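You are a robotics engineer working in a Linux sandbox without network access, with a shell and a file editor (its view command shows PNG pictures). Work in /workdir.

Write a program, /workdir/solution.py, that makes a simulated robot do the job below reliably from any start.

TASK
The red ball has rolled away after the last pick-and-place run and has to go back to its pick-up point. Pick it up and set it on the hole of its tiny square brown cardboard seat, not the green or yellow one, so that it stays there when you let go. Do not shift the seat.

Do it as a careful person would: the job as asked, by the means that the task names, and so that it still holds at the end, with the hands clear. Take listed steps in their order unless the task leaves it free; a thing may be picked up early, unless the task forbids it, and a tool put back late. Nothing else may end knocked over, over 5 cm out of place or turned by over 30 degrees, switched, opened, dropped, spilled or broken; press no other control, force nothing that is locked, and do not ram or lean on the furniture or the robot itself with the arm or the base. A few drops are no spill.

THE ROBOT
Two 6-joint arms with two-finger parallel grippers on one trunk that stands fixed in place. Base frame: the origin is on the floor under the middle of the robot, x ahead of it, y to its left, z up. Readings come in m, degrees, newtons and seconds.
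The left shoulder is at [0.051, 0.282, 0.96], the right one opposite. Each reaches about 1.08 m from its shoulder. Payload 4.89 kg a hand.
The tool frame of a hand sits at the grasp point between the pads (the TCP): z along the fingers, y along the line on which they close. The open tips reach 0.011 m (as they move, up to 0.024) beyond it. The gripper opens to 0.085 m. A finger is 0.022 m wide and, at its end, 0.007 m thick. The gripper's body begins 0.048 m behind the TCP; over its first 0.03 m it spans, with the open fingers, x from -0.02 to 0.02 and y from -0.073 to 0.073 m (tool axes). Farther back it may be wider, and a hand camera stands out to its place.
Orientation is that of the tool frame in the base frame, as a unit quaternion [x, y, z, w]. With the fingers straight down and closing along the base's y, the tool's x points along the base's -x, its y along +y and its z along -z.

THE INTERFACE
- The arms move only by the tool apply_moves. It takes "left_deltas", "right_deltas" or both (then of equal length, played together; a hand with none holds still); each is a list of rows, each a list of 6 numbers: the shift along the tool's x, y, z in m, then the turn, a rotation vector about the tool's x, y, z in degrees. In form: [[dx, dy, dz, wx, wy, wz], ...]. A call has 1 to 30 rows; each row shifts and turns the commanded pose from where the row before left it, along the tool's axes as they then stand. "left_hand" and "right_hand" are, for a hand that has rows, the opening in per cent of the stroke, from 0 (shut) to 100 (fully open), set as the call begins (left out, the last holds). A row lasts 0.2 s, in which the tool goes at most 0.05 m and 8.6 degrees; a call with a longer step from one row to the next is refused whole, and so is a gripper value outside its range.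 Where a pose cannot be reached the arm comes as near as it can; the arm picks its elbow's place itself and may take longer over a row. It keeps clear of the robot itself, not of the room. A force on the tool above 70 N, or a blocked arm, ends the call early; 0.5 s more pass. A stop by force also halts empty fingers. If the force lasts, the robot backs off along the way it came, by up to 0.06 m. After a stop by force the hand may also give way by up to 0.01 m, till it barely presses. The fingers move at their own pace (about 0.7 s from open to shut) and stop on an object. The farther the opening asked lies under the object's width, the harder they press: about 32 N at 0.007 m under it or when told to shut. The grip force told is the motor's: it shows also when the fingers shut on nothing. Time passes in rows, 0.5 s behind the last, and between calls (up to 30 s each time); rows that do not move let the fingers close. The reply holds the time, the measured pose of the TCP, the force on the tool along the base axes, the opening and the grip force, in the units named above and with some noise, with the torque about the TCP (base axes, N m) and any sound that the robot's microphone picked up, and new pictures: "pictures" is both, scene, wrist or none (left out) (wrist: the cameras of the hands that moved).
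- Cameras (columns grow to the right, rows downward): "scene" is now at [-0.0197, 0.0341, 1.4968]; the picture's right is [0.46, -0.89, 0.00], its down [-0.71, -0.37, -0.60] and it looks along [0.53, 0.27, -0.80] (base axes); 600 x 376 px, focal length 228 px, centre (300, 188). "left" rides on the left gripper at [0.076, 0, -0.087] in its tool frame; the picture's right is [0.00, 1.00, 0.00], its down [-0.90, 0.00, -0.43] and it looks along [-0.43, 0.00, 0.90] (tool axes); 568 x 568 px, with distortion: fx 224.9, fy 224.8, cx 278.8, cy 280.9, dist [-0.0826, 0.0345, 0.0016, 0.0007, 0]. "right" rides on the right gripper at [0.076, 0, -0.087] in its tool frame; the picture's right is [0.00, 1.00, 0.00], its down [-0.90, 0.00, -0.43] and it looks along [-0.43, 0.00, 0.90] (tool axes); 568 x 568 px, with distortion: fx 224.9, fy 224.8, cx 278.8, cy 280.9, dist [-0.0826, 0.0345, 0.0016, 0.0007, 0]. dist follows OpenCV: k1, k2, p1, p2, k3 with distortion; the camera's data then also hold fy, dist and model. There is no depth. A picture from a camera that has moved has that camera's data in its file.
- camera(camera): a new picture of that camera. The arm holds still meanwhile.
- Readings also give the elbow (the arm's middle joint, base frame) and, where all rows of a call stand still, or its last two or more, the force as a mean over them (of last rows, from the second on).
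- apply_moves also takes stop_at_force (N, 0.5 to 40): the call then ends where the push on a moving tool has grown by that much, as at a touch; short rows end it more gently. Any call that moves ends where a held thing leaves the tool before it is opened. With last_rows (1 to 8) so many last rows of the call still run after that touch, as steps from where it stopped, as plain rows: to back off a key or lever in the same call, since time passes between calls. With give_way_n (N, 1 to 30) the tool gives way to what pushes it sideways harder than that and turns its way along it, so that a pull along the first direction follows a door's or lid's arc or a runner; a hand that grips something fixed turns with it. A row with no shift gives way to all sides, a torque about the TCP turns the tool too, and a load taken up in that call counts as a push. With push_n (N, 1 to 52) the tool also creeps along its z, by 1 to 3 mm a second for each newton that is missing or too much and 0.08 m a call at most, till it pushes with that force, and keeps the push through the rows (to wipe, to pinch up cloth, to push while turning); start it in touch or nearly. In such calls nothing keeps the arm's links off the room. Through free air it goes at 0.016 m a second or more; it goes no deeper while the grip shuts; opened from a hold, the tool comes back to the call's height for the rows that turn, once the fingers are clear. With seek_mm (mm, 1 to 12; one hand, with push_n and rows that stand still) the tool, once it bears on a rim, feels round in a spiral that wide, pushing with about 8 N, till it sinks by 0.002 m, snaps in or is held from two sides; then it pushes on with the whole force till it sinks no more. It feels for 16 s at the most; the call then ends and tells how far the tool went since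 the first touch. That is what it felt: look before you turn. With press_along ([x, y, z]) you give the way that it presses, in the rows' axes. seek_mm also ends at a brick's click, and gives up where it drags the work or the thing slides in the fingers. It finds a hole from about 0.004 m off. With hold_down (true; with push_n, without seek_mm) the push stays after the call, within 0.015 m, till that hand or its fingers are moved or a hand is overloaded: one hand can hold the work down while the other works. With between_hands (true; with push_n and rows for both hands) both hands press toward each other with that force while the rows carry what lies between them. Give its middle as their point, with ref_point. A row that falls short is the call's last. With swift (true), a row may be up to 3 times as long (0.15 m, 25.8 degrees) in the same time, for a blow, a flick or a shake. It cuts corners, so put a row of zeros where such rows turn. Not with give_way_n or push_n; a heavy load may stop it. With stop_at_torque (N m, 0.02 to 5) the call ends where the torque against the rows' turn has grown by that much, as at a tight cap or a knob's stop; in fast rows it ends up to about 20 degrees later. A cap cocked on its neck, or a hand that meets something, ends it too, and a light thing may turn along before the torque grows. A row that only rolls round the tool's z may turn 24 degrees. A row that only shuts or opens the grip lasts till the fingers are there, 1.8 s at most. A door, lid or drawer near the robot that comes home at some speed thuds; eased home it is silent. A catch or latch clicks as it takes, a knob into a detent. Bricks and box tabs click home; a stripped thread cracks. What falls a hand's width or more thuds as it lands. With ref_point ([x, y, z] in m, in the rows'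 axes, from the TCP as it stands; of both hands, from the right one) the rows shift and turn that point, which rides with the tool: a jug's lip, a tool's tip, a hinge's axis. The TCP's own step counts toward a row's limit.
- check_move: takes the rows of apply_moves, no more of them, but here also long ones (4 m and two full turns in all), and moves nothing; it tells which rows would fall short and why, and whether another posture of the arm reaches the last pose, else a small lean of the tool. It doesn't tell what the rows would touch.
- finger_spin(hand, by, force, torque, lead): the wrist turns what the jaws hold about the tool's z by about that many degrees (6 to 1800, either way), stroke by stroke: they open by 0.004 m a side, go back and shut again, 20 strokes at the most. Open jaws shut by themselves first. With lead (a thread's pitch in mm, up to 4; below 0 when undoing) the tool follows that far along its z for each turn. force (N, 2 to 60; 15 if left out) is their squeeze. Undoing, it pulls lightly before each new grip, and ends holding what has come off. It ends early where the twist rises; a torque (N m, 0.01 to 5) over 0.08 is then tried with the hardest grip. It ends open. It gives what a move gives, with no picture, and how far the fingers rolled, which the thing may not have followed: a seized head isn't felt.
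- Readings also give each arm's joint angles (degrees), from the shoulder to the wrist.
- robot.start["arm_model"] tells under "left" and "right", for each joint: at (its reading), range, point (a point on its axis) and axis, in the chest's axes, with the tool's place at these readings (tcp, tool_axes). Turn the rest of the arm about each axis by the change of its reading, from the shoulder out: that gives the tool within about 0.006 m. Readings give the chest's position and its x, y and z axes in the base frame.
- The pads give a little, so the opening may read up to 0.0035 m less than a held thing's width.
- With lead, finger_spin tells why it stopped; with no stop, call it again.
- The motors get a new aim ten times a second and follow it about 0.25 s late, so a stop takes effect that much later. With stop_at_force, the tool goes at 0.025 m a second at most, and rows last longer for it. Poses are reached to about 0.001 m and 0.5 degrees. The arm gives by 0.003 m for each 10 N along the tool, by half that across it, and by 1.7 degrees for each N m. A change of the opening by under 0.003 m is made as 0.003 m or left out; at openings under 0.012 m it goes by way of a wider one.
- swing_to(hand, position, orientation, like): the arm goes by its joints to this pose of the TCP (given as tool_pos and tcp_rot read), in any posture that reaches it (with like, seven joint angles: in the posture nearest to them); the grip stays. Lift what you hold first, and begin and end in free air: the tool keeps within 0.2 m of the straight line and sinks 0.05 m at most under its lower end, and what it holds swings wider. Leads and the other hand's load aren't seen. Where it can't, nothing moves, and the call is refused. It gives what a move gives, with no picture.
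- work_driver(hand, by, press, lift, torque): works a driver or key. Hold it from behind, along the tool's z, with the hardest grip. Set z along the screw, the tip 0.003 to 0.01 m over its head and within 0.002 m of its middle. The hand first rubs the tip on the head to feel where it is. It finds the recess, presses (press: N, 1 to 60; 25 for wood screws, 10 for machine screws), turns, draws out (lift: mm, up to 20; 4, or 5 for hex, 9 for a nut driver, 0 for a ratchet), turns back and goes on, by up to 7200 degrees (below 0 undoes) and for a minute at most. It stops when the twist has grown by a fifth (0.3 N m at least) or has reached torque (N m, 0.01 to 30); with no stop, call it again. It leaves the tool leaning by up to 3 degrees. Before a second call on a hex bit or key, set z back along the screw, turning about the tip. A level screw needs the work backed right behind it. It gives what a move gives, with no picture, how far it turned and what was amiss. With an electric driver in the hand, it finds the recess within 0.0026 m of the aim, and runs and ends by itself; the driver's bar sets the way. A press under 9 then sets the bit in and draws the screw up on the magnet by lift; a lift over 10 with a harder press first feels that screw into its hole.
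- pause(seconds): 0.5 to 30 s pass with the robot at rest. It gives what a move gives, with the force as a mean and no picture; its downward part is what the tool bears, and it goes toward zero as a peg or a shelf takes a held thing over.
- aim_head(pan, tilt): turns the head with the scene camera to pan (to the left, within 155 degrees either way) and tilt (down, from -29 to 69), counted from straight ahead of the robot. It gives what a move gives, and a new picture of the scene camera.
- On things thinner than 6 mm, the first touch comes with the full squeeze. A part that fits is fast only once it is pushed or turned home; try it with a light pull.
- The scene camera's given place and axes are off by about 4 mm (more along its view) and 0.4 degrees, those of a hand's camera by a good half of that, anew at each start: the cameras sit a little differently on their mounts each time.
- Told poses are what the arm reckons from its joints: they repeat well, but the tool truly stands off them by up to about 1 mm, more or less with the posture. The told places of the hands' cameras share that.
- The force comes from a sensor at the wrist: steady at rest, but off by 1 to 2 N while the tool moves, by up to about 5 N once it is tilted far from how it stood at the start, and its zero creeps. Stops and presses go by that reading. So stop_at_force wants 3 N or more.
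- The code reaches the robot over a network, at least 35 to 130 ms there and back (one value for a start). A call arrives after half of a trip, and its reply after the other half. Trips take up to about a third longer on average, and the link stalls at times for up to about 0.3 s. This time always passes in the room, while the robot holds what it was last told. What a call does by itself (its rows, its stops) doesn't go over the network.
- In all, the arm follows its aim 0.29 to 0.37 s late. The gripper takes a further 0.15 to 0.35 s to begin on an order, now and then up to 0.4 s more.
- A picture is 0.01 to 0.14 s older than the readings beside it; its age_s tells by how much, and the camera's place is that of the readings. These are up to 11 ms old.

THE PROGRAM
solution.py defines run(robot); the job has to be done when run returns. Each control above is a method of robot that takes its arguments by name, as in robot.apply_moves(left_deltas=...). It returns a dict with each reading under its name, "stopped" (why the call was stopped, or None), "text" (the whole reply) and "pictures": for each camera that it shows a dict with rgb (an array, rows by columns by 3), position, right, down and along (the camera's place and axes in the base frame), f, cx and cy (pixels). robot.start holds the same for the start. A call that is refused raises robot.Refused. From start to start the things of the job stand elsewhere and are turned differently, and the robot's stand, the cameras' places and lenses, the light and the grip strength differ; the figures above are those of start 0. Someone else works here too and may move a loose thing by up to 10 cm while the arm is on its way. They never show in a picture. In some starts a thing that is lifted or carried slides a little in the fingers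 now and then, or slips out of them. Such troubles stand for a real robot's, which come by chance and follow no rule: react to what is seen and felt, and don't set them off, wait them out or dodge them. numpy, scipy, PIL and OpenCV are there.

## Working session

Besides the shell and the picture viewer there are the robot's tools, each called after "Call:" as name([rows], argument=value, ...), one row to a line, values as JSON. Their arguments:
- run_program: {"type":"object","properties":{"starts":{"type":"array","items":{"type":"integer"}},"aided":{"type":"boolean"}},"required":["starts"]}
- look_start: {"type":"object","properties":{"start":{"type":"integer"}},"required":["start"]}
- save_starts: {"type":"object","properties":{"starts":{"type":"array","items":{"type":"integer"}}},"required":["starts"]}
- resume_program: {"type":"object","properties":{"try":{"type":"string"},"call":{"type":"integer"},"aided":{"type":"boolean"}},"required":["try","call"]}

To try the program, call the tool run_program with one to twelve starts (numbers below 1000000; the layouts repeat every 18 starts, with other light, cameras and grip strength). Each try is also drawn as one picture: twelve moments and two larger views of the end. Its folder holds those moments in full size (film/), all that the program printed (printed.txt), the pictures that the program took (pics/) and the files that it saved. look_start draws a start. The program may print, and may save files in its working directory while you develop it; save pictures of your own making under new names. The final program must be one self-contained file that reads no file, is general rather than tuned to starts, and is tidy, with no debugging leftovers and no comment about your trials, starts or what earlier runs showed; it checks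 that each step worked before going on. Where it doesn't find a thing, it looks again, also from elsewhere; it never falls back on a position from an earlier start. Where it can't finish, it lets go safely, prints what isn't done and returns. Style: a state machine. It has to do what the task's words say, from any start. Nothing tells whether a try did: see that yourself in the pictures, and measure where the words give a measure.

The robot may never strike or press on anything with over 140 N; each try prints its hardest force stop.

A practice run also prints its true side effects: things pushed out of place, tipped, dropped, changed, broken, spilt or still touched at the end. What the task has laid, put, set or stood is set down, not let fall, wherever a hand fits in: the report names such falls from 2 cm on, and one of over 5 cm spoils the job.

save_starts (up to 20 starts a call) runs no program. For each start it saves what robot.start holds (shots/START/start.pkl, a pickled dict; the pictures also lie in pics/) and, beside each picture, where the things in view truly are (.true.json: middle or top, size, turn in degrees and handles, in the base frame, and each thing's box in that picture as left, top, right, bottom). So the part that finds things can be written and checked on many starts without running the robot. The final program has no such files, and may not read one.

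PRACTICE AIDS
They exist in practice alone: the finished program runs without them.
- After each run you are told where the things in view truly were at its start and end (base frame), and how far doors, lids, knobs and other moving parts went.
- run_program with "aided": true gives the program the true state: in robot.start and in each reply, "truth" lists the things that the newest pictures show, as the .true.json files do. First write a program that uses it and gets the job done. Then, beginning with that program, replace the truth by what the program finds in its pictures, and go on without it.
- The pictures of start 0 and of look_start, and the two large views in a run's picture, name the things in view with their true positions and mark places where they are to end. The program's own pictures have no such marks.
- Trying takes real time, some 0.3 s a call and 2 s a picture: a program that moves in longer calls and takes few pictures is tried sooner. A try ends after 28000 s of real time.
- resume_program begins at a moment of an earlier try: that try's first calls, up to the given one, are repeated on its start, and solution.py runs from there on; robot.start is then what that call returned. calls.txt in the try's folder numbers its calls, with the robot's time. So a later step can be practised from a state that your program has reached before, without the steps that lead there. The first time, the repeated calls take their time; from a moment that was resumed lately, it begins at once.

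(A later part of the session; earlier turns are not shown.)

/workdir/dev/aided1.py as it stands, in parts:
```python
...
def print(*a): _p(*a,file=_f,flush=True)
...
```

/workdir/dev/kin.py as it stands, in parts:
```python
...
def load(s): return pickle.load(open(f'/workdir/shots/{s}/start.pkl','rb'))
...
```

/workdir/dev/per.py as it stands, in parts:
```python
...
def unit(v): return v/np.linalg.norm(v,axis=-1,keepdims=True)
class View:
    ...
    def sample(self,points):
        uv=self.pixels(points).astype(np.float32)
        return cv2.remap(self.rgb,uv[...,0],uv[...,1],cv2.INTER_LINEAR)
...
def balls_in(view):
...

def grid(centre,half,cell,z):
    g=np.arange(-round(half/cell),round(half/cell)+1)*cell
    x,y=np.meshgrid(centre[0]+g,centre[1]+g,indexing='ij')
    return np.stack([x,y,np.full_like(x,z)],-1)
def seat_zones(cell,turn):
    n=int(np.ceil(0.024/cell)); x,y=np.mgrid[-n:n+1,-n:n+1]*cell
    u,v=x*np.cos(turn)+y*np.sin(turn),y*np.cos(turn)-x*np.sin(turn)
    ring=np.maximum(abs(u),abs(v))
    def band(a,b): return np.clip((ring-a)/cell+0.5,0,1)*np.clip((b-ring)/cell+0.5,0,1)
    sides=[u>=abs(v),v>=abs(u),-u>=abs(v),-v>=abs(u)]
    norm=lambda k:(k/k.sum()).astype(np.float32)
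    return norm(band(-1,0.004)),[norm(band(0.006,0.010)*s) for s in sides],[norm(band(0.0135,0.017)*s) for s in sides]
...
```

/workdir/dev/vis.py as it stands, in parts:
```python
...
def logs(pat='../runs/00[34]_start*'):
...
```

View /workdir/v/z.png

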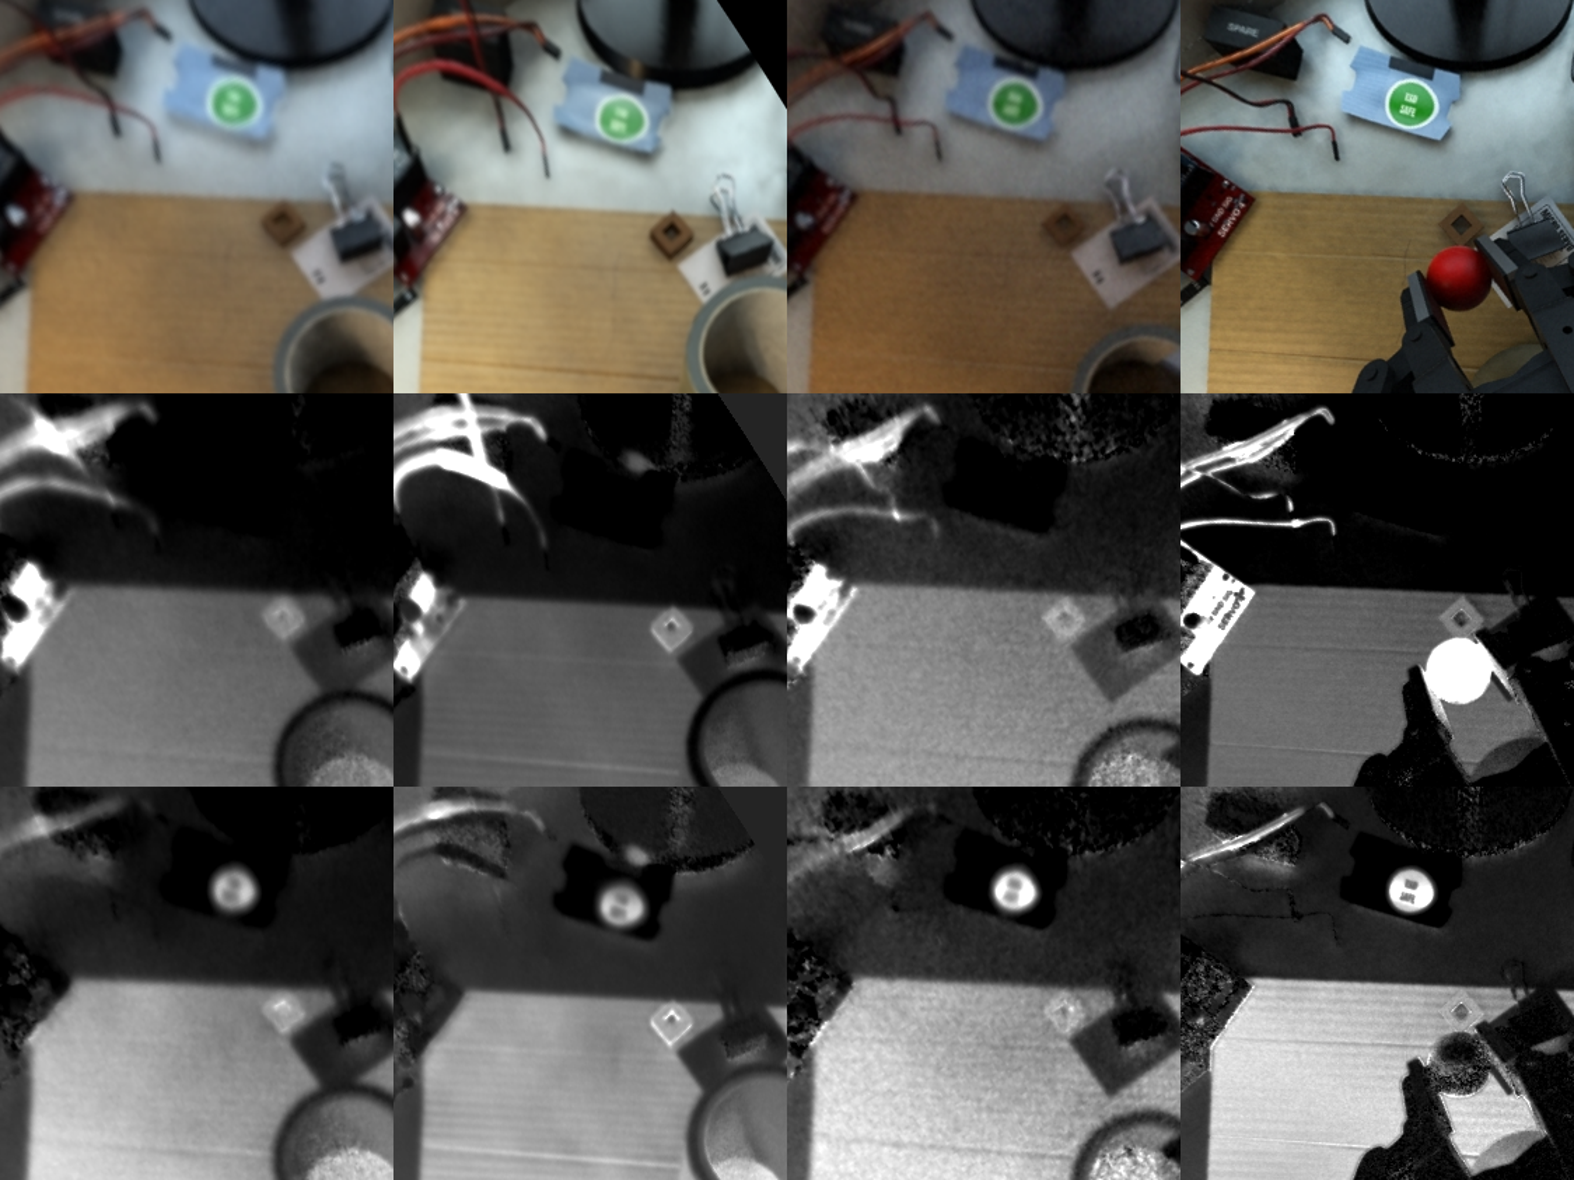

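```bash
cd /workdir/dev; python3 - <<'EOF'
s=open('per.py').read()
a=s.index('def seat_zones')
s=s[:a]+'''
def square_sides(cell,turn,inner,outer):
    n=int(np.ceil(outer*1.42/cell))+1; x,y=np.mgrid[-n:n+1,-n:n+1]*cell
    u,v=x*np.cos(turn)+y*np.sin(turn),y*np.cos(turn)-x*np.sin(turn)
    ring=np.maximum(abs(u),abs(v))
    band=np.clip((ring-inner)/cell+0.5,0,1)*np.clip((outer-ring)/cell+0.5,0,1)
    sides=[band*(w>=ring-1e-9) for w in (u,v,-u,-v)]
    return [(k/k.sum()).astype(np.float32) for k in sides]
def side_means(image,cell,turn,inner,outer):
    return np.array([cv2.filter2D(image,-1,k) for k in square_sides(cell,turn,inner,outer)])
def seat_map(view,pts,cell):
    log=np.log(view.sample(pts)+8)
    tint=cv2.GaussianBlur(log[...,0]-log[...,1],(0,0),0.001/cell); yellow=log[...,1]-log[...,2]
    stack=np.dstack([tint,tint**2,yellow])
    best=np.full(tint.shape,-1.,np.float32); info={}
    for turn in np.radians(np.arange(0,90,15)):
        rim=side_means(stack,cell,turn,0.006,0.010); around=side_means(tint,cell,turn,0.0135,0.017)
        mean=rim.mean(0); rough=np.sqrt(np.maximum(mean[...,1]-mean[...,0]**2,0))
        a=(rim[...,0]-around).min(0)
        sc=a-rough
        sc[(mean[...,0]>0.6)|(mean[...,0]<0.1)|(rim[...,2].min(0)<0.1)]=-1
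        m=sc>best; best[m]=sc[m]
        for n,x in dict(a=a,s=rough,r=mean[...,0],y=rim[...,2].min(0)).items(): info.setdefault(n,np.zeros_like(best))[m]=x[m]
    return best,None,info
def fit_hole(view,near):
    cell=0.00025; pts=grid(near,0.016,cell,near[2]); log=np.log(view.sample(pts)+8)
    best=np.zeros(pts.shape[:2],np.float32); h=HOLE_W/2
    for turn in np.radians(np.arange(0,90,5)):
        step=side_means(log,cell,turn,h,h+0.0015)-side_means(log,cell,turn,h-0.0015,h)
        c=np.linalg.norm(step,axis=-1)
        best=np.maximum(best,np.exp(np.log(c+0.01).mean(0)))
    best[np.linalg.norm(pts-near,axis=-1)>0.005]=0
    i=np.unravel_index(best.argmax(),best.shape)
    return pts[i],best[i]
'''
open('per.py','w').write(s)
EOF
cat > t_seat.py <<'EOF'
from vis import *; from per import *
import time
np.set_printoptions(precision=1,suppress=True,linewidth=200)
for name,L in logs():
    s=L[0]['T']['brown ball seat']; s=np.array(s.get('top',s.get('centre'))); s[2]=0.757; o=name[9:]
    for k in (0,1,2,3,4,11):
        v=View(L[k]['pic']); pts=grid(s+[-0.1,0,0],0.35,0.001,0.757)
        sc,ang,info=seat_map(v,pts,0.001)
        near=np.linalg.norm(pts[...,:2]-s[:2],axis=-1)<0.015
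        i=np.unravel_index(np.where(near,sc,-2).argmax(),sc.shape); j=np.unravel_index(np.where(near,-2,sc).argmax(),sc.shape)
        o+=f' | {sc[i]:.3f}/{sc[j]:.3f}'
        if k in (2,11):
            p,c=fit_hole(v,pts[i]); o+=f' {(p-s)[:2]*1000} {c:.2f}'
        if k==2: o+=f" y{info['y'][i]:.2f}"
    print(o)
EOF
time python3 t_seat.py
```

```text
Still running in the background as job /tmp/bash_jobs.1000/a61605d6b59b (pid 1526).
```

```bash
cat /tmp/bash_jobs.1000/a61605d6b59b/stdout; top -bn1 | head -12; kill -- -$(cat /tmp/bash_jobs.1000/a61605d6b59b/pid); cd /workdir/dev; timeout 100 python3 -c "
from vis import *; from per import *
import time
print(cv2.getNumThreads())
name,L=next(logs()); v=View(L[2]['pic']); s=np.array([0.916,0.056,0.757])
for th in (2,1):
  cv2.setNumThreads(th)
  t=time.time(); pts=grid(s,0.35,0.001,0.757); im=v.sample(pts); print(time.time()-t); t=time.time()
  side_means(im,0.001,0.3,0.006,0.01); print(time.time()-t); t=time.time()
  side_means(im[...,0].copy(),0.001,0.3,0.0135,0.017); print(time.time()-t); t=time.time()
  fit_hole(v,s); print(time.time()-t)
"
```

```text
top - 22:26:25 up 40 min,  0 users,  load average: 1.43, 1.11, 0.77
Tasks: 83 total, 2 running, 81 sleep, 0 d-sleep, 0 stopped, 0 zombie
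%Cpu(s): 51.2 us, 24.4 sy,  0.0 ni, 24.4 id,  0.0 wa,  0.0 hi,  0.0 si,  0.0 st 
MiB Mem :   3984.7 total,   3301.5 free,    510.9 used,    390.0 buff/cache     
MiB Swap:      0.0 total,      0.0 free,      0.0 used.   3473.8 avail Mem 

  PID USER      PR  NI    VIRT    RES    SHR S  %CPU  %MEM     TIME+ COMMAND
 1530 agent     20   0  750496 274108  55352 R  97.7   6.7  10:09.85 python3.13
   43 root      39  19       0      0      0 S  44.0   0.0   0:10.63 khugepaged
  439 root      20   0    5544   1104    988 S   4.9   0.0   0:01.74 memfd:sea+
    1 root      10 -10   61760  10996   9164 S   0.0   0.3   0:07.27 process_a+
    2 root      20   0       0      0      0 S   0.0   0.0   0:00.00 kthreadd
2
0.07561278343200684
1.5935404300689697
0.3538365364074707
2.81369686126709
0.1293659210205078
1.490832805633545
0.3834242820739746
3.0760390758514404
```

```bash
cd /workdir/dev; python3 - <<'EOF'
s=open('per.py').read()
a=s.index('def grid')
s=s[:a]+'''
def grid(centre,half,cell,turn=0.):
    g=np.arange(-round(half/cell),round(half/cell)+1,dtype=np.float32)*cell
    c,s=np.cos(turn),np.sin(turn)
    return centre+g[:,None,None]*np.array([c,s,0])+g[None,:,None]*np.array([-s,c,0])
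def side_means(image,cell,offset,width,length):
    o,w,l=round(offset/cell),2*round(width/cell/2-0.5)+1,2*round(length/cell/2)+1
    across,along=cv2.blur(image,(l,w)),cv2.blur(image,(w,l))
    return np.array([np.roll(across,o,0),np.roll(across,-o,0),np.roll(along,o,1),np.roll(along,-o,1)])
def seat_maps(view,centre,half):
    cell=0.001
    for turn in np.radians(np.arange(0,90,15)):
        pts=grid(centre,half,cell,turn); log=np.log(view.sample(pts)+8)
        tint=cv2.GaussianBlur(log[...,0]-log[...,1],(0,0),1)
        rim,square,yellow=(side_means(x,cell,0.008,0.003,0.018) for x in (tint,tint**2,log[...,1]-log[...,2]))
        mean=rim.mean(0); rough=np.sqrt(np.maximum(square.mean(0)-mean**2,0))
        sc=(rim-side_means(tint,cell,0.015,0.003,0.024)).min(0)-rough
        sc[(mean>0.6)|(mean<0.1)|(yellow.min(0)<0.1)]=-1
        yield pts,sc,yellow.min(0)
def fit_hole(view,near):
    cell=0.00025; h=HOLE_W/2; best=(0,None)
    for turn in np.radians(np.arange(0,90,5)):
        pts=grid(near,0.012,cell,turn); log=np.log(view.sample(pts)+8)
        step=side_means(log,cell,h+0.00075,0.00125,0.008)-side_means(log,cell,h-0.00075,0.00125,0.008)
        c=np.exp(np.log(np.linalg.norm(step,axis=-1)+0.01).mean(0))
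        c[np.linalg.norm(pts-near,axis=-1)>0.005]=0
        i=np.unravel_index(c.argmax(),c.shape)
        if c[i]>best[0]: best=(c[i],pts[i])
    return best[1],best[0]
'''
open('per.py','w').write(s)
EOF
cat > t_seat.py <<'EOF'
from vis import *; from per import *
import time
np.set_printoptions(precision=1,suppress=True,linewidth=200)
for name,L in logs():
    s=L[0]['T']['brown ball seat']; s=np.array(s.get('top',s.get('centre'))); s[2]=0.757; o=name[9:]
    for k in (0,2,3,4,11):
        v=View(L[k]['pic']); T=(-2,);F=(-2,)
        for pts,sc,y in seat_maps(v,s+[-0.1,0,0],0.33):
            near=np.linalg.norm(pts[...,:2]-s[:2],axis=-1)<0.015
            i=np.unravel_index(np.where(near,sc,-2).argmax(),sc.shape); j=np.unravel_index(np.where(near,-2,sc).argmax(),sc.shape)
            if sc[i]>T[0]: T=(sc[i],pts[i],y[i])
            if sc[j]>F[0]: F=(sc[j],pts[j])
        o+=f' | {T[0]:.3f}/{F[0]:.3f}'
        if F[0]>0.03: o+=f'@{(F[1]-s)[:2]*100}'
        if k in (2,3,11):
            p,c=fit_hole(v,T[1]); o+=f' {(p-s)[:2]*1000} {c:.2f}'
        if k==2: o+=f" y{T[2]:.2f}"
    print(o,flush=True)
EOF
time timeout 500 python3 t_seat.py
```

```text
0 | 0.074/0.018 | 0.078/0.128@[-23.6 -12.9] [4.1 1.7] 0.44 y0.40 | 0.087/0.036@[-11.6   2.2] [3.6 0.7] 0.44 | 0.124/0.048@[-11.3  -5.1] | 0.043/0.053@[-20.  -12.7] [3.6 0. ] 0.67
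3 | 0.093/0.040@[13.1 16.9] | 0.093/0.040@[-22.7  17.7] [ 2.5 -1.4] 0.22 y0.32 | 0.083/0.017 [ 2.  -0.9] 0.20 | 0.143/0.033@[-10.9  -5. ] | -0.029/0.052@[-16.6   3.8] [ 4.7 -8.6] 0.15
1 | 0.099/0.046@[12.5 16.7] | 0.089/0.043@[11.5 15.2] [-0.7  2.5] 0.21 y0.37 | 0.084/0.022 [-0.5  1.6] 0.24 | 0.125/0.102@[13.9 17. ] | 0.000/0.026 [  1.8 -10.5] 0.11
13 | 0.099/0.013 | 0.081/0.054@[-24.7 -10.9] [-0.3  0.5] 0.68 y0.36 | 0.069/0.023 [-0.8  0.7] 0.45 | 0.125/0.049@[-0.8 -9.1] | -0.003/0.032@[-17.1   2.8] [ 4.  -8.3] 0.20
2 | 0.108/0.010 | 0.091/0.220@[-24.1 -13.6] [ 1.8 -1.3] 0.19 y0.36 | 0.080/0.031@[11.8 15.5] [ 1.6 -1.9] 0.29 | 0.137/0.037@[-11.4  -5.9] | 0.062/0.065@[-8.8 10.9] [ 0.3 -1.8] 0.48
4 | 0.123/0.028 | 0.097/0.107@[-23.8 -12.4] [2.3 2.3] 0.24 y0.36 | 0.084/0.050@[-13.1 -17. ] [2.  1.8] 0.19 | 0.130/0.037@[  6.9 -15.8] | -0.015/0.052@[12.  15.3] [ 5.  -5.3] 0.16
5 | 0.094/0.017 | 0.086/0.091@[-23.8 -13.7] [ 3.  -3.9] 0.55 y0.33 | 0.090/0.025 [ 3.2 -3.2] 0.39 | 0.125/0.044@[-17.2 -15.2] | 0.012/0.069@[-16.3   0.4] [ 1.7 -4.1] 0.51
6 | 0.091/0.026 | 0.088/0.075@[-24.1 -13.2] [ 5.  -0.3] 0.21 y0.33 | 0.082/0.027 [5.4 1.4] 0.21 | 0.102/0.033@[-10.3  -5.4] | 0.075/0.069@[  0.3 -14.1] [ 3.  -0.4] 0.36
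8 | 0.099/0.014 | 0.079/0.211@[-24.  -13.9] [ 5.4 -2.5] 0.25 y0.30 | 0.078/0.014 [ 5.3 -2. ] 0.36 | 0.104/0.030@[  8.3 -17.3] | 0.052/0.080@[-9.  11.3] [ 2.7 -2.7] 0.48
9 | 0.105/0.029 | 0.094/0.058@[-24.2 -11. ] [ 2.9 -2. ] 0.22 y0.29 | 0.076/0.017 [ 3.4 -2.7] 0.31 | 0.127/0.024 | -0.017/0.042@[-15.4   2.6] [7.3 5.3] 0.17
real	0m57.406s
user	0m43.085s
sys	0m15.964s
```

```bash
cd /workdir/dev; cat > t_start.py <<'EOF'
from vis import *; from per import *; from kin import load,Rot
np.set_printoptions(precision=3,suppress=True,linewidth=200)
for s in range(18):
    st=load(s); b=np.array(json.load(open(f'../shots/{s}/pics/000_scene.true.json'))['things'][0]['centre']); o=f'{s} '
    for c,p in st['pictures'].items():
        v=View(p)
        for q,r in balls_in(v):
            d=unit(q-v.origin); g=v.origin+d*(0.7665-v.origin[2])/d[2]; ratio=np.linalg.norm(q-v.origin)/np.linalg.norm(g-v.origin)
            ok=np.linalg.norm(g-b)<0.02
            if ok: o+=f'{c[0]}:{r:.2f},{ratio:.2f} '
            elif r>0.5 and 0.7<ratio<1.4: o+=f'FP-{c[0]}:{r:.2f},{ratio:.2f}{(g-b)[:2]} '
    p=st['pictures']['right']; R=Rot.from_quat(st['right_tcp_rot']).as_matrix()
    print(o, R.T@(p['position']-st['right_tool_pos']),p['f'],p['cy'],st['pictures']['scene']['f'])
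EOF
python3 t_start.py
```

```text
0 s:0.90,1.00 r:0.65,0.98 l:1.00,0.99  [ 0.075 -0.    -0.088] 224.9 280.9 228.5
1 s:1.00,1.01 r:1.00,0.99 l:1.00,0.98  [ 0.076  0.    -0.088] 224.9 280.9 265.1
2 s:1.00,0.99 r:1.00,0.96 l:1.00,0.99  [ 0.076  0.    -0.088] 224.9 280.9 260.7
3 s:1.00,0.99 r:1.00,0.97 l:0.96,0.98  [ 0.075  0.    -0.088] 224.9 280.9 257.9
4 s:1.00,0.94 FP-r:0.61,1.23[0.252 0.466] r:1.00,1.00 l:1.00,0.97  [ 0.076 -0.    -0.088] 224.9 280.9 232.5
5 s:1.00,0.97 r:0.56,0.95 l:1.00,0.98  [ 0.076  0.    -0.088] 224.9 280.9 238.4
6 s:1.00,0.99 FP-s:0.74,1.04[0.261 0.456] r:1.00,0.96 FP-l:0.58,1.35[0.348 0.22 ] l:1.00,0.98  [ 0.075  0.    -0.088] 224.9 280.9 252.6
7 s:1.00,1.00 r:1.00,0.97 FP-l:0.83,1.35[0.471 1.074] l:1.00,0.97  [ 0.076  0.    -0.088] 224.9 280.9 267.3
8 s:1.00,0.99 FP-s:0.83,0.80[0.518 1.105] r:1.00,0.98 l:1.00,0.97  [ 0.075 -0.001 -0.088] 224.9 280.9 283.2
9 s:1.00,0.98 r:1.00,0.99 l:1.00,0.99  [ 0.075 -0.    -0.088] 224.9 280.9 289.7
10 s:0.85,0.94 r:1.00,0.98 l:1.00,0.99  [ 0.076 -0.    -0.088] 224.9 280.9 275.2
11 s:1.00,1.02 FP-r:1.00,0.93[1.181 0.235] l:1.00,0.97  [ 0.076 -0.    -0.088] 224.9 280.9 253.0
12 s:1.00,1.00 r:1.00,0.98 FP-l:0.62,1.36[0.368 0.224] l:1.00,0.99  [ 0.076 -0.001 -0.088] 224.9 280.9 301.7
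13 s:1.00,1.01 r:1.00,0.96 l:1.00,0.98  [ 0.076 -0.    -0.088] 224.9 280.9 260.6
14 s:1.00,1.02 r:1.00,0.98 l:0.99,0.99  [ 0.076  0.001 -0.088] 224.9 280.9 291.3
15 s:0.83,0.95 r:1.00,0.97 l:1.00,0.96  [ 0.075  0.    -0.088] 224.9 280.9 251.0
16 s:1.00,0.96 r:1.00,0.98 l:1.00,0.99  [ 0.076  0.    -0.088] 224.9 280.9 245.2
17 s:1.00,0.97 FP-r:1.00,1.06[1.178 0.23 ] l:1.00,0.98  [ 0.076  0.001 -0.088] 224.9 280.9 255.6
```

```bash
cd /workdir/dev; cat > core.py <<'EOF'
"""Set the red ball on the hole of its brown cardboard seat.

One hand does the job. It leans forward with its camera on top, which gives it
the longest reach and lets the camera look straight down on ball and seat. Both
are measured with that camera in the same attitude, so that the error of its
mount cancels; heights are found by a light touch.
"""
import cv2
import numpy as np
from scipy import ndimage
from scipy.spatial.transform import Rotation

# The things (m).
BALL_RADIUS = 0.0165
HOLE_WIDTH = 0.010
SEAT_HEIGHT = 0.006                     # of its top over the desk, roughly
SEATED = np.sqrt(BALL_RADIUS ** 2 - (HOLE_WIDTH / 2) ** 2)  # ball's middle over the seat's top

# The hand (m, degrees, newtons).
GRIP = np.array([-0.0015, 0.0, 0.015])  # where the ball's middle is held, in the tool frame
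STROKE = 0.085
PICK_OPENING = 0.056
RELEASE_OPENING = 0.044
LEANS = np.arange(32, 47)
TOUCH_FORCE = 3.0

# Heights of the grip point over the desk (m).
SURVEY_HEIGHT = 0.20
CARRY_HEIGHT = 0.115

UP = np.array([0.0, 0.0, 1.0])


class Trouble(Exception):
    """The job can't go on."""


class Interrupted(Exception):
    """A move ended before its goal."""


def unit(v):
    return v / np.linalg.norm(v, axis=-1, keepdims=True)


def apart(a, b):
    """Level distance between two points."""
    return np.linalg.norm((a - b)[..., :2], axis=-1)


def at_height(point, z):
    return np.array([point[0], point[1], z])


# ---------------------------------------------------------------- pictures

class View:
    """A picture with its camera's geometry."""

    def __init__(self, picture):
        self.rgb = picture["rgb"].astype(np.float32)
        self.origin = np.array(picture["position"], float)
        self.axes = np.array([picture["right"], picture["down"], picture["along"]], float)
        self.matrix = np.array([[picture["f"], 0, picture["cx"]],
                                [0, picture.get("fy", picture["f"]), picture["cy"]],
                                [0, 0, 1.0]])
        self.dist = np.array(picture.get("dist", np.zeros(5)), float)

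    def slopes(self, points):
        """Rightward and downward slope of the lines of sight to the points."""
        local = ((points - self.origin) @ self.axes.T).astype(np.float32)
        depth = np.maximum(local[..., 2], 1e-3)
        return np.clip(local[..., 0] / depth, -3, 3), np.clip(local[..., 1] / depth, -3, 3)

    def sample(self, points):
        """Colours seen at a two-dimensional array of points; black outside the picture."""
        x, y = self.slopes(points)
        k1, k2, p1, p2, k3 = self.dist.astype(np.float32)
        (fx, _, cx), (_, fy, cy), _ = self.matrix.astype(np.float32)
        r2 = x * x + y * y
        gain = 1 + r2 * (k1 + r2 * (k2 + r2 * k3))
        columns = cx + fx * (x * gain + 2 * p1 * x * y + p2 * (r2 + 2 * x * x))
        rows = cy + fy * (y * gain + 2 * p2 * x * y + p1 * (r2 + 2 * y * y))
        return cv2.remap(self.rgb, columns, rows, cv2.INTER_LINEAR)

    def rays(self, pixels):
        flat = cv2.undistortPoints(np.array(pixels, float).reshape(-1, 1, 2), self.matrix, self.dist)
        return unit(np.c_[flat[:, 0], np.ones(len(flat))] @ self.axes)

    def beyond_fingers(self, points):
        """Which points a hand's camera sees above the fingers and what they hold."""
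        return self.slopes(points)[1] < 0.03

    def slide_to(self, point, z):
        """The point at height z on the line of sight to this one."""
        ray = point - self.origin
        return self.origin + ray * (z - self.origin[2]) / ray[2]


def triangulate(views, points):
    """Where the lines of sight from the views to their points meet, and by how much they miss."""
    across = [np.eye(3) - np.outer(ray, ray)
              for ray in (unit(p - v.origin) for v, p in zip(views, points))]
    meet = np.linalg.solve(sum(across), sum(a @ v.origin for a, v in zip(across, views)))
    return meet, max(np.linalg.norm(a @ (meet - v.origin)) for a, v in zip(across, views))


def redness(rgb):
    return (rgb[..., 0] - rgb[..., 1:].max(-1)) / (rgb[..., 0] + 10)


def fit_cone(rays, weights=1.0):
    """Axis and half angle of the cone that the unit rays lie on."""
    weights = np.broadcast_to(weights, len(rays))
    normal = np.linalg.lstsq(rays * weights[:, None], weights, rcond=None)[0]
    return unit(normal), np.arccos(min(1 / np.linalg.norm(normal), 1))


def cone_misses(rays, cone):
    return np.abs(np.arccos(np.clip(rays @ cone[0], -1, 1)) - cone[1])


def red_outline(view, cone, span):
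    """Rays to where red ends on spokes round the cone's axis, and how sharply it ends there."""
    axis, half = cone
    pixel = 1 / view.matrix[0, 0]
    turns = np.linspace(0, 2 * np.pi, 72, endpoint=False)
    angles = half + np.linspace(-1, 1, 41) * max(span * half, 2.5 * pixel)
    first = unit(np.cross(axis, view.axes[0]))
    spokes = np.outer(np.cos(turns), first) + np.outer(np.sin(turns), np.cross(axis, first))
    rays = axis * np.cos(angles)[:, None] + spokes[:, None] * np.sin(angles)[:, None]
    rgb = ndimage.gaussian_filter1d(view.sample(view.origin + rays), 0.7, axis=0, mode="wrap")
    per_pixel = pixel / (angles[1] - angles[0])
    rise = per_pixel * ndimage.gaussian_filter1d(rgb[..., 1] - 0.35 * rgb[..., 0], 0.8 * per_pixel,
                                                 axis=1, order=1, mode="nearest")
    inward = np.maximum(np.arange(len(angles)) - round(2 * per_pixel), 0)
    rise *= redness(rgb)[:, inward] > 0.4
    return rays[np.arange(len(turns)), rise.argmax(1)], np.clip(rise.max(1), 0, 15)


def fit_ball(view, cone):
    """The ball's middle from its outline, and the share of that outline which is round."""
    pixel = 1 / view.matrix[0, 0]
    for span in (0.5, 0.2, 0.12):
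        if not 1.5 * pixel < cone[1] < 0.4:
            return None
        rays, sharpness = red_outline(view, cone, span)
        slack = max(0.02 * cone[1], 0.4 * pixel)
        guesses = [fit_cone(rays[(start + np.array(steps)) % len(rays)])
                   for start in range(0, len(rays), 2)
                   for steps in ((0, 24, 48), (0, 10, 41), (0, 14, 28))]
        cone = max(guesses, key=lambda c: sharpness @ (cone_misses(rays, c) < slack))
        for _ in range(4):
            weights = np.sqrt(sharpness) * np.clip(1 - (cone_misses(rays, cone) / 2.5 / slack) ** 2, 0, 1)
            if np.count_nonzero(weights) < 15:
                return None
            cone = fit_cone(rays, weights)
    roundness = np.mean((sharpness > 2) & (cone_misses(rays, cone) < 2 * slack))
    pale_rim = 0.5 * pixel
    return view.origin + cone[0] * BALL_RADIUS / np.sin(cone[1] + pale_rim), roundness


def red_balls(view):
    """(middle, roundness) of every red patch, taken as a ball of the known size."""
    rgb = cv2.GaussianBlur(view.rgb, (0, 0), 0.7)
    red = ((redness(rgb) > 0.5) & (rgb[..., 0] > 35)).astype(np.uint8)
    contours = cv2.findContours(red, cv2.RETR_EXTERNAL, cv2.CHAIN_APPROX_NONE)[0]
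    fits = [fit_ball(view, fit_cone(view.rays(c))) for c in contours if cv2.contourArea(c) >= 10]
    return [fit for fit in fits if fit]


def level_grid(centre, half, cell, turn=0.0):
    """A level square of points round the centre, turned by that many radians."""
    steps = np.arange(-round(half / cell), round(half / cell) + 1) * cell
    cos, sin = np.cos(turn), np.sin(turn)
    return centre + steps[:, None, None] * [cos, sin, 0] + steps[None, :, None] * [-sin, cos, 0]


def side_means(image, offset, width, length):
    """For each cell, the means over the four sides of a square round it (sizes in cells)."""
    across, along = cv2.blur(image, (length, width)), cv2.blur(image, (width, length))
    return np.array([np.roll(across, offset, 0), np.roll(across, -offset, 0),
                     np.roll(along, offset, 1), np.roll(along, -offset, 1)])


def seat_likeness(view, points):
    """On a grid of millimetres: how much an even brown square frame stands out on all sides."""
    log = np.log(view.sample(points) + 8)
    tint = cv2.GaussianBlur(log[..., 0] - log[..., 1], (0, 0), 1)
    frame, squares, yellow = (side_means(x, 8, 3, 19) for x in (tint, tint ** 2, log[..., 1] - log[..., 2]))
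    mean = frame.mean(0)
    unevenness = np.sqrt(np.maximum(squares.mean(0) - mean ** 2, 0))
    likeness = (frame - side_means(tint, 15, 3, 25)).min(0) - unevenness
    brown = (mean > 0.1) & (mean < 0.6) & (yellow.min(0) > 0.1)
    return np.where(brown & view.beyond_fingers(points), likeness, 0).astype(np.float32)


def find_seat(views, centre, half):
    """The place near the centre, at its height, where all the views show the seat; or None."""
    best, place = 0.045, None
    for turn in np.radians(np.arange(0, 90, 15)):
        points = level_grid(centre, half, 0.001, turn)
        maps = [seat_likeness(view, points) for view in views]
        agreed = np.min([cv2.dilate(m, np.ones((5, 5))) for m in maps], axis=0)
        peak = np.unravel_index((agreed + 0.1 * sum(maps)).argmax(), agreed.shape)
        if agreed[peak] > best:
            best, place = agreed[peak], points[peak]
    return place


def fit_hole(view, near):
    """The middle of the square hole close to this point, at its height; or None."""
    best, place = 0.1, None
    cell = HOLE_WIDTH / 40
    for turn in np.radians(np.arange(0, 90, 5)):
        points = level_grid(near, 0.012, cell, turn)
        log = np.log(view.sample(points) + 8)
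        edges = np.linalg.norm(side_means(log, 23, 5, 33) - side_means(log, 17, 5, 33), axis=-1)
        contrast = np.exp(np.log(edges + 0.01).mean(0)) * (apart(points, near) < 0.005)
        peak = np.unravel_index(contrast.argmax(), contrast.shape)
        if contrast[peak] > best:
            best, place = contrast[peak], points[peak]
    return place


# ---------------------------------------------------------------- arms

def attitude(lean, heading):
    """Tool axes with the fingers leaning toward the heading (degrees) and the camera on top."""
    return Rotation.from_euler("yz", [-lean, heading], degrees=True).as_matrix() @ np.diag([1.0, -1.0, -1.0])


def turn_between(start, end):
    """Rotation vector, in the base frame, from one set of axes to another."""
    return Rotation.from_matrix(end @ start.T).as_rotvec()


def tip_depth(axes, opening):
    """How far the lowest corner of the finger tips lies under the grip point."""
    reach = 0.024 - 0.013 * (max(opening - 0.01, 0) / (STROKE - 0.01)) ** 2.2
    corners = np.array([[0.011, 0, reach], [-0.011, 0, reach]])
    return -((corners - GRIP) @ axes[2]).min()


class Chain:
    """The joints of one arm. Poses are those of the grip point."""

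    def __init__(self, start, side):
        model = start["arm_model"][side]
        chest, chest_axes = np.array(start["chest position"]), np.array(start["chest axes"])
        self.used = [i for i, (low, high) in enumerate(model["range"]) if high > low]
        self.home = np.radians(model["at"])[self.used]
        self.limits = np.radians(model["range"])[self.used]
        self.points = np.array(model["point"])[self.used] @ chest_axes + chest
        self.pivots = unit(np.array(model["axis"])[self.used] @ chest_axes)
        self.axes = Rotation.from_matrix((np.array(model["tool_axes"]) @ chest_axes).T).as_matrix()
        self.grip = np.array(model["tcp"]) @ chest_axes + chest + self.axes @ GRIP

    def forward(self, joints):
        """Grip point, tool axes, and a point on and the direction of each joint's axis."""
        turn, shift, points, pivots = np.eye(3), np.zeros(3), [], []
        own_turns = Rotation.from_rotvec(self.pivots * (joints - self.home)[:, None]).as_matrix()
        for point, pivot, own in zip(self.points, self.pivots, own_turns):
            points.append(turn @ point + shift)
            pivots.append(turn @ pivot)
            shift = shift + turn @ (point - own @ point)
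            turn = turn @ own
        return turn @ self.grip + shift, turn @ self.axes, np.array(points), np.array(pivots)

    def solve(self, point, axes):
        """Joint angles for a pose with room to the joints' limits and a bent elbow; or None."""
        joints = self.home.copy()
        for _ in range(40):
            now, now_axes, points, pivots = self.forward(joints)
            error = np.r_[point - now, 0.1 * turn_between(now_axes, axes)]
            if np.linalg.norm(error) < 1e-4:
                break
            slopes = np.r_[np.cross(pivots, now - points).T, 0.1 * pivots.T]
            step = np.linalg.solve(slopes.T @ slopes + 1e-5 * np.eye(6), slopes.T @ error)
            joints[:5] += step[:5] * min(1, 0.4 / np.abs(step[:5]).max())
            joints[:5] = np.clip(joints[:5], *self.limits[:5].T)
            joints[5] = (joints[5] + step[5] + np.pi) % (2 * np.pi) - np.pi
        else:
            return None
        room = np.minimum(joints - self.limits[:, 0], self.limits[:, 1] - joints)
        return joints if (room > np.radians([3, 3, 12, 3, 3, 3])).all() else None


class Arm:
    """One arm: its readings, moves, fingers and camera."""

    def __init__(self, robot, side):
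        self.robot, self.side = robot, side
        self.inward = 1 if side == "right" else -1
        self.chain = Chain(robot.start, side)
        self.reading = robot.start

    def read(self, name):
        return self.reading[f"{self.side}_{name}"]

    @property
    def axes(self):
        return Rotation.from_quat(self.read("tcp_rot")).as_matrix()

    @property
    def point(self):
        return np.array(self.read("tool_pos")) + self.axes @ GRIP

    def heading_to(self, point):
        """The heading (degrees) in which this arm reaches farthest toward the point."""
        way = point - self.chain.points[0]
        return np.degrees(np.arctan2(way[1], way[0])) + 6 * self.inward

    def reaching(self, point):
        """The most upright working attitude in which the point is reached; or None."""
        for lean in LEANS:
            axes = attitude(lean, self.heading_to(point))
            if self.chain.solve(point, axes) is not None:
                return axes
        return None

    def look(self):
        return View(self.robot.camera(camera=self.side)["pictures"][self.side])

    def play(self, rows, **options):
        self.reading = self.robot.apply_moves(**{f"{self.side}_deltas": rows}, **options)
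        return self.reading["stopped"]

    def set_fingers(self, opening):
        self.play([[0.0] * 6] * 2, **{f"{self.side}_hand": 100 * opening / STROKE})

    def rows_to(self, point, axes, step):
        """Rows that take the grip point along a straight line and turn the tool within its joints' range."""
        start, start_axes = self.point, self.axes
        joints = np.radians(self.read("joint angles"))[self.chain.used]
        turn = turn_between(start_axes, axes)
        if np.linalg.norm(turn) < 0.3:
            def axes_at(share):
                return Rotation.from_rotvec(turn * share).as_matrix() @ start_axes
            swing = np.linalg.norm(turn)
        else:
            goal = self.chain.solve(point, axes)
            if goal is None:
                raise Interrupted("the pose is out of reach")

            def axes_at(share):
                return axes if share == 1 else self.chain.forward(joints + (goal - joints) * share)[1]
            samples = [axes_at(share) for share in np.linspace(0, 1, 21)]
            swing = 20 * max(np.linalg.norm(turn_between(a, b)) for a, b in zip(samples, samples[1:]))
        count = int(np.ceil(max(np.linalg.norm(point - start) / step, np.degrees(swing) / 7.5, 1)))
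        rows, tcp, tcp_axes = [], start - start_axes @ GRIP, start_axes
        for index in range(1, count + 1):
            next_axes = axes_at(index / count)
            next_tcp = start + (point - start) * index / count - next_axes @ GRIP
            shift, spin = next_tcp - tcp, np.degrees(turn_between(tcp_axes, next_axes))
            rows.append(np.r_[shift @ tcp_axes, spin @ tcp_axes].tolist())
            tcp, tcp_axes = next_tcp, next_axes
        return rows

    def travel(self, point, axes, step, **options):
        """Move; return why the move was stopped, or None."""
        rows = self.rows_to(point, self.axes if axes is None else axes, step)
        for first in range(0, len(rows), 30):
            stopped = self.play(rows[first:first + 30], **options)
            if stopped:
                return stopped
        return None

    def move(self, point, axes=None, step=0.03):
        """Move through free air and check the arrival."""
        stopped = self.travel(point, axes, step)
        if stopped or np.linalg.norm(self.point - point) > 0.01:
            raise Interrupted(stopped or "the hand fell short of its goal")

    def feel(self, point, axes=None, step=0.0008):
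        """Move slowly; return whether a touch ended the move."""
        return bool(self.travel(point, axes, step, stop_at_force=TOUCH_FORCE))

    def park(self):
        """Draw back toward the trunk, then to the arm's own side."""
        back = np.array([0.38, self.point[1], max(self.point[2], 1.0)])
        self.move(back)
        self.move(np.array([0.38, -0.35 * self.inward, 1.05]))


# ---------------------------------------------------------------- the job

class Job:
    """The state machine. Each state is a method that returns the next state, or None at the end."""

    def __init__(self, robot):
        self.robot = robot
        self.arm, self.idle = Arm(robot, "right"), Arm(robot, "left")
        self.desk = None        # height of the desk
        self.ball = None        # middle of the ball where it lies
        self.seat = None        # middle of the hole's top
        self.axes = None        # attitude of the hand at the seat

    def run(self):
        state, visits = self.spot_ball, {}
        while state:
            visits[state] = visits.get(state, 0) + 1
            if visits[state] > 10:
                raise Trouble(f"no progress in step {state.__name__}")
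            try:
                state = state()
            except (Interrupted, self.robot.Refused) as reason:
                print(f"{state.__name__}: {reason}")
                state = self.regroup

    # -- what is seen and felt

    def holding(self):
        return abs(self.arm.read("width") - 2 * BALL_RADIUS) < 0.005 and self.arm.read("gripper_force") > 5

    def ball_in(self, views):
        """The best sighting of the ball lying within reach, or None."""
        low, high = (0.6, 0.9) if self.desk is None else (self.desk - 0.03, self.desk + 0.09)
        found = [(roundness - 0.3 * np.linalg.norm(middle - view.origin), middle)
                 for view in views for middle, roundness in red_balls(view)
                 if roundness > 0.78 and low < middle[2] < high and np.hypot(*middle[:2]) < 1.25]
        return max(found, key=lambda item: item[0])[1] if found else None

    def ball_near(self, point, within):
        """The ball as the hand's camera shows it within that distance of the point, or None."""
        found = [(roundness, middle) for middle, roundness in red_balls(self.arm.look())
                 if roundness > 0.45 and apart(middle, point) < within and abs(middle[2] - point[2]) < 0.025]
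        return max(found, key=lambda item: item[0])[1] if found else None

    def hover(self, point, height):
        """Bring the hand over the point, at that height over the desk."""
        goal = at_height(point, self.desk + height)
        axes = self.arm.reaching(goal)
        if axes is None:
            raise Interrupted("the place is out of reach")
        self.arm.move(goal, axes)

    def rise(self):
        """Leave the things on the desk behind, going up and a little back along the fingers."""
        lift = self.desk + CARRY_HEIGHT - self.arm.point[2]
        if lift > 0.003:
            self.arm.travel(self.arm.point + lift * (UP - 0.5 * self.arm.axes[:, 2] * [1, 1, 0]), None, 0.015)

    # -- states

    def spot_ball(self):
        """Find the ball with the head and the hands."""
        ball = self.ball_in([self.arm.look(), self.idle.look()])
        for pan, tilt in ((0, 48), (-25, 52), (25, 52), (0, 65), (0, 35)):
            if ball is None:
                ball = self.ball_in([View(self.robot.aim_head(pan=pan, tilt=tilt)["pictures"]["scene"])])
        if ball is None:
            raise Trouble("the red ball is nowhere to be seen")
        self.ball = ball
        if self.desk is None:
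            self.desk = ball[2] - BALL_RADIUS
            self.idle.park()
        return self.approach_ball if self.seat is not None else self.spot_seat

    def spot_seat(self):
        """Look for the seat from pairs of places over the free desk where the ball lies."""
        for ahead, aside in ((0.03, 0), (0.13, 0), (-0.1, 0), (0.05, -0.15), (0.0, 0.1)):
            views = []
            for shift in (-0.04, 0.04):
                self.hover(self.ball + [ahead, aside + shift, 0], SURVEY_HEIGHT)
                views.append(self.arm.look())
            ball = self.ball_in(views)
            if ball is not None:
                self.ball, self.desk = ball, ball[2] - BALL_RADIUS
            self.seat = find_seat(views, at_height(views[0].origin + [0.2, 0, 0], self.desk + SEAT_HEIGHT), 0.35)
            if self.seat is not None:
                return self.choose_hand
        raise Trouble("the brown seat is nowhere to be seen")

    def choose_hand(self):
        """Keep the hand unless the other one reaches the seat much more upright."""
        place = self.seat + SEATED * UP
        own, other = (arm.reaching(place) for arm in (self.arm, self.idle))
        if own is None and other is None:
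            raise Trouble("the seat is out of reach")
        if own is None or (other is not None and own[2, 2] - other[2, 2] > 0.06):
            self.arm.park()
            self.arm, self.idle = self.idle, self.arm
        self.axes = self.arm.reaching(place)
        return self.approach_ball

    def approach_ball(self):
        """Come down over the ball by sight."""
        self.arm.set_fingers(PICK_OPENING)
        self.hover(self.ball - [0.02, 0, 0], CARRY_HEIGHT + 0.01)
        ball = self.ball_near(self.ball, 0.2)
        if ball is None:
            return self.regroup
        moved, self.ball = apart(ball, self.ball), ball
        return self.approach_ball if moved > 0.03 else self.grasp

    def grasp(self):
        """Straddle the ball, feel for the desk, and shut the fingers at the ball's height."""
        arm = self.arm
        lean = np.degrees(np.arccos(-self.axes[2, 2]))
        axes = attitude(lean, arm.heading_to(self.ball))
        for height in (0.045, 0.012):
            arm.move(self.ball + height * UP, axes, step=0.015)
            ball = self.ball_near(self.ball, 0.006)
            if ball is None:
                return self.regroup
            self.ball = ball
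        if arm.feel(self.ball - 0.02 * UP, axes):
            self.ball[2] = arm.point[2] - tip_depth(axes, PICK_OPENING) + BALL_RADIUS
        arm.move(self.ball, axes, step=0.004)
        if self.ball_near(self.ball, 0.005) is None:
            return self.regroup
        arm.set_fingers(0)
        return self.carry if self.holding() else self.regroup

    def carry(self):
        """Take the ball over the things on the desk, to just short of the seat."""
        self.rise()
        if not self.holding():
            return self.regroup
        self.arm.move(at_height(self.seat - 0.08 * self.ahead(), self.desk + CARRY_HEIGHT), self.axes, step=0.02)
        return self.aim if self.holding() else self.regroup

    def ahead(self):
        return unit(self.axes[:, 2] * [1, 1, 0])

    def aim(self):
        """Measure the hole from two sides, looking past the held ball."""
        views, holes = [], []
        for aside in (-0.02, 0.02):
            self.arm.move(self.seat - 0.055 * self.ahead() + aside * self.axes[:, 1] + 0.075 * UP, self.axes, step=0.015)
            views.append(self.arm.look())
            seat = find_seat(views[-1:], self.seat, 0.04)
            holes.append(None if seat is None else fit_hole(views[-1], seat))
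        if any(hole is None for hole in holes):
            raise Trouble("the seat's hole is not to be seen")
        self.seat, miss = triangulate(views, holes)
        return self.set_down if self.holding() else self.regroup

    def set_down(self):
        """Centre the ball, wherever it sits in the fingers, over the hole and lower it to a touch."""
        arm = self.arm
        place = self.seat + SEATED * UP
        offset = np.zeros(3)
        for height in (0.018, 0.009, 0.009, 0.009):
            arm.move(place + height * UP - offset, self.axes, step=0.012)
            ball = self.ball_near(arm.point, 0.025)
            if ball is None or not self.holding():
                return self.regroup
            offset = ball - arm.point
            if height < 0.01 and apart(ball, place) < 0.0008:
                break
        touched = arm.feel(place - 0.008 * UP - offset, self.axes, step=0.0005)
        ball = self.ball_near(arm.point, 0.025)
        if ball is None or not self.holding():
            return self.regroup
        if touched and apart(ball, place) < 0.0018:
            return self.release
        arm.move(arm.point + 0.01 * UP, self.axes, step=0.005)
        return self.set_down

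    def release(self):
        """Open the fingers a little and draw the hand away."""
        self.arm.set_fingers(RELEASE_OPENING)
        self.arm.move(self.arm.point + 0.035 * UP - 0.01 * self.ahead(), self.axes, step=0.007)
        return self.verify

    def verify(self):
        """See that the ball rests on the hole, and still does with the hand clear."""
        place = self.seat + SEATED * UP
        seated = self.ball_near(place, 0.003) is not None
        self.rise()
        self.robot.pause(seconds=1.5)
        if not seated or self.ball_near(place, 0.004) is None:
            return self.regroup
        self.arm.move(at_height(place - 0.15 * self.ahead(), self.desk + SURVEY_HEIGHT))
        print("Done: the red ball rests on its seat.")
        return None

    def regroup(self):
        """Get clear of the desk and take up the job from what is in the hand."""
        if not self.holding():
            self.arm.set_fingers(PICK_OPENING)
        self.rise()
        if self.holding():
            return self.carry
        self.robot.pause(seconds=2)
        return self.spot_ball


def run(robot):
    try:
        Job(robot).run()
    except Trouble as reason:
        print(f"Not done: the red ball is not on its seat, because {reason}.")
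EOF
cat > tail.py <<'EOF'


# ---- development trace (not part of the final program)
import functools as _ft
_f = open('dbg.txt', 'w')
np.set_printoptions(precision=4, suppress=True, linewidth=200)
def _log(*a): print(*a, file=_f, flush=True)
def _short(x):
    if isinstance(x, np.ndarray): return str(x) if x.size <= 6 else f'<{x.shape}>'
    if isinstance(x, (tuple, list)): return '(' + ','.join(_short(y) for y in x[:4]) + ')'
    if isinstance(x, float): return f'{x:.4f}'
    if x is None or isinstance(x, (bool, int, str, np.bool_)): return str(x)[:70]
    return getattr(x, '__name__', '.')
def _trace(owner, name, after=None):
    fn = getattr(owner, name) if isinstance(owner, type) else owner[name]
    @_ft.wraps(fn)
    def w(*a, **k):
        r = fn(*a, **k)
        _log(' ', name, ' '.join(_short(x) for x in a[1:]), '->', _short(r), after(*a) if after else '')
        return r
    setattr(owner, name, w) if isinstance(owner, type) else owner.__setitem__(name, w)
_st = lambda arm, *a: f"{arm.side[0]} at {arm.point} F{arm.read('force')} w{arm.read('width')} t{arm.reading['time_s']} {arm.reading.get('sound', '')}"
_trace(Arm, 'travel', _st); _trace(Arm, 'set_fingers', _st)
for _n in ('find_seat', 'fit_hole', 'triangulate'): _trace(globals(), _n)
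for _n, _v in list(vars(Job).items()):
    if callable(_v) and _n[0] != '_' and _n not in ('run', 'holding', 'ahead', 'hover', 'rise'): _trace(Job, _n)
EOF
cat core.py tail.py > ../solution.py; python3 -c "
from core import *; from kin import load
import time
for o in (0.085,0.056,0.044,0.033): print(o, 0.024 - 0.013 * (max(o - 0.01, 0) / (STROKE - 0.01)) ** 2.2, 0.011+0.057*(np.sqrt(1-((o/2-0.0051)/0.057)**2)-0.755), tip_depth(attitude(32,20),o))
class R: pass
for s,seat in ((3,[1.066,-0.094]),(2,[1.016,0.056]),(16,[0.966,0.056]),(8,[0.916,0.106]),(5,[0.476,0.045])):
  r=R(); r.start=load(s)
  for h in ('right','left'):
    a=Arm(r,h); t=time.time(); p=np.r_[seat,0.7727]; ax=a.reaching(p); print(s,h,None if ax is None else (np.degrees(np.arccos(-ax[2,2])).round(),np.degrees(a.chain.solve(p,ax)).round()),round(time.time()-t,2))
"
```

```text
0.085 0.011000000000000001 0.010979416188064205 0.0016420406255897432
0.056 0.01956518199005613 0.020162605309056086 0.008905726905490149
0.044 0.021719331362950733 0.022402027839513797 0.010732549180009978
0.033 0.023034816670831893 0.023813366135456458 0.011848143990880345
3 right (np.float64(39.0), array([  8.,  86.,  15., 139.,  80., 168.])) 0.07
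3 left None 0.19
2 right (np.float64(45.0), array([ 17.,  88.,  15., 147.,  79., 169.])) 0.12
2 left (np.float64(32.0), array([ 11.,  78.,  28., 137.,  82., 167.])) 0.0
16 right (np.float64(32.0), array([ 18.,  78.,  27., 137.,  82., 167.])) 0.0
16 left (np.float64(32.0), array([ 12.,  69.,  48., 148.,  82., 166.])) 0.0
8 right (np.float64(32.0), array([ 22.,  74.,  37., 142.,  82., 167.])) 0.0
8 left (np.float64(32.0), array([  9.,  60.,  67., 158.,  81., 166.])) 0.0
5 right (np.float64(32.0), array([ 31.,  35., 124., 189.,  78., 160.])) 0.0
5 left (np.float64(32.0), array([ 22.,  31., 134., 195.,  76., 157.])) 0.0
```

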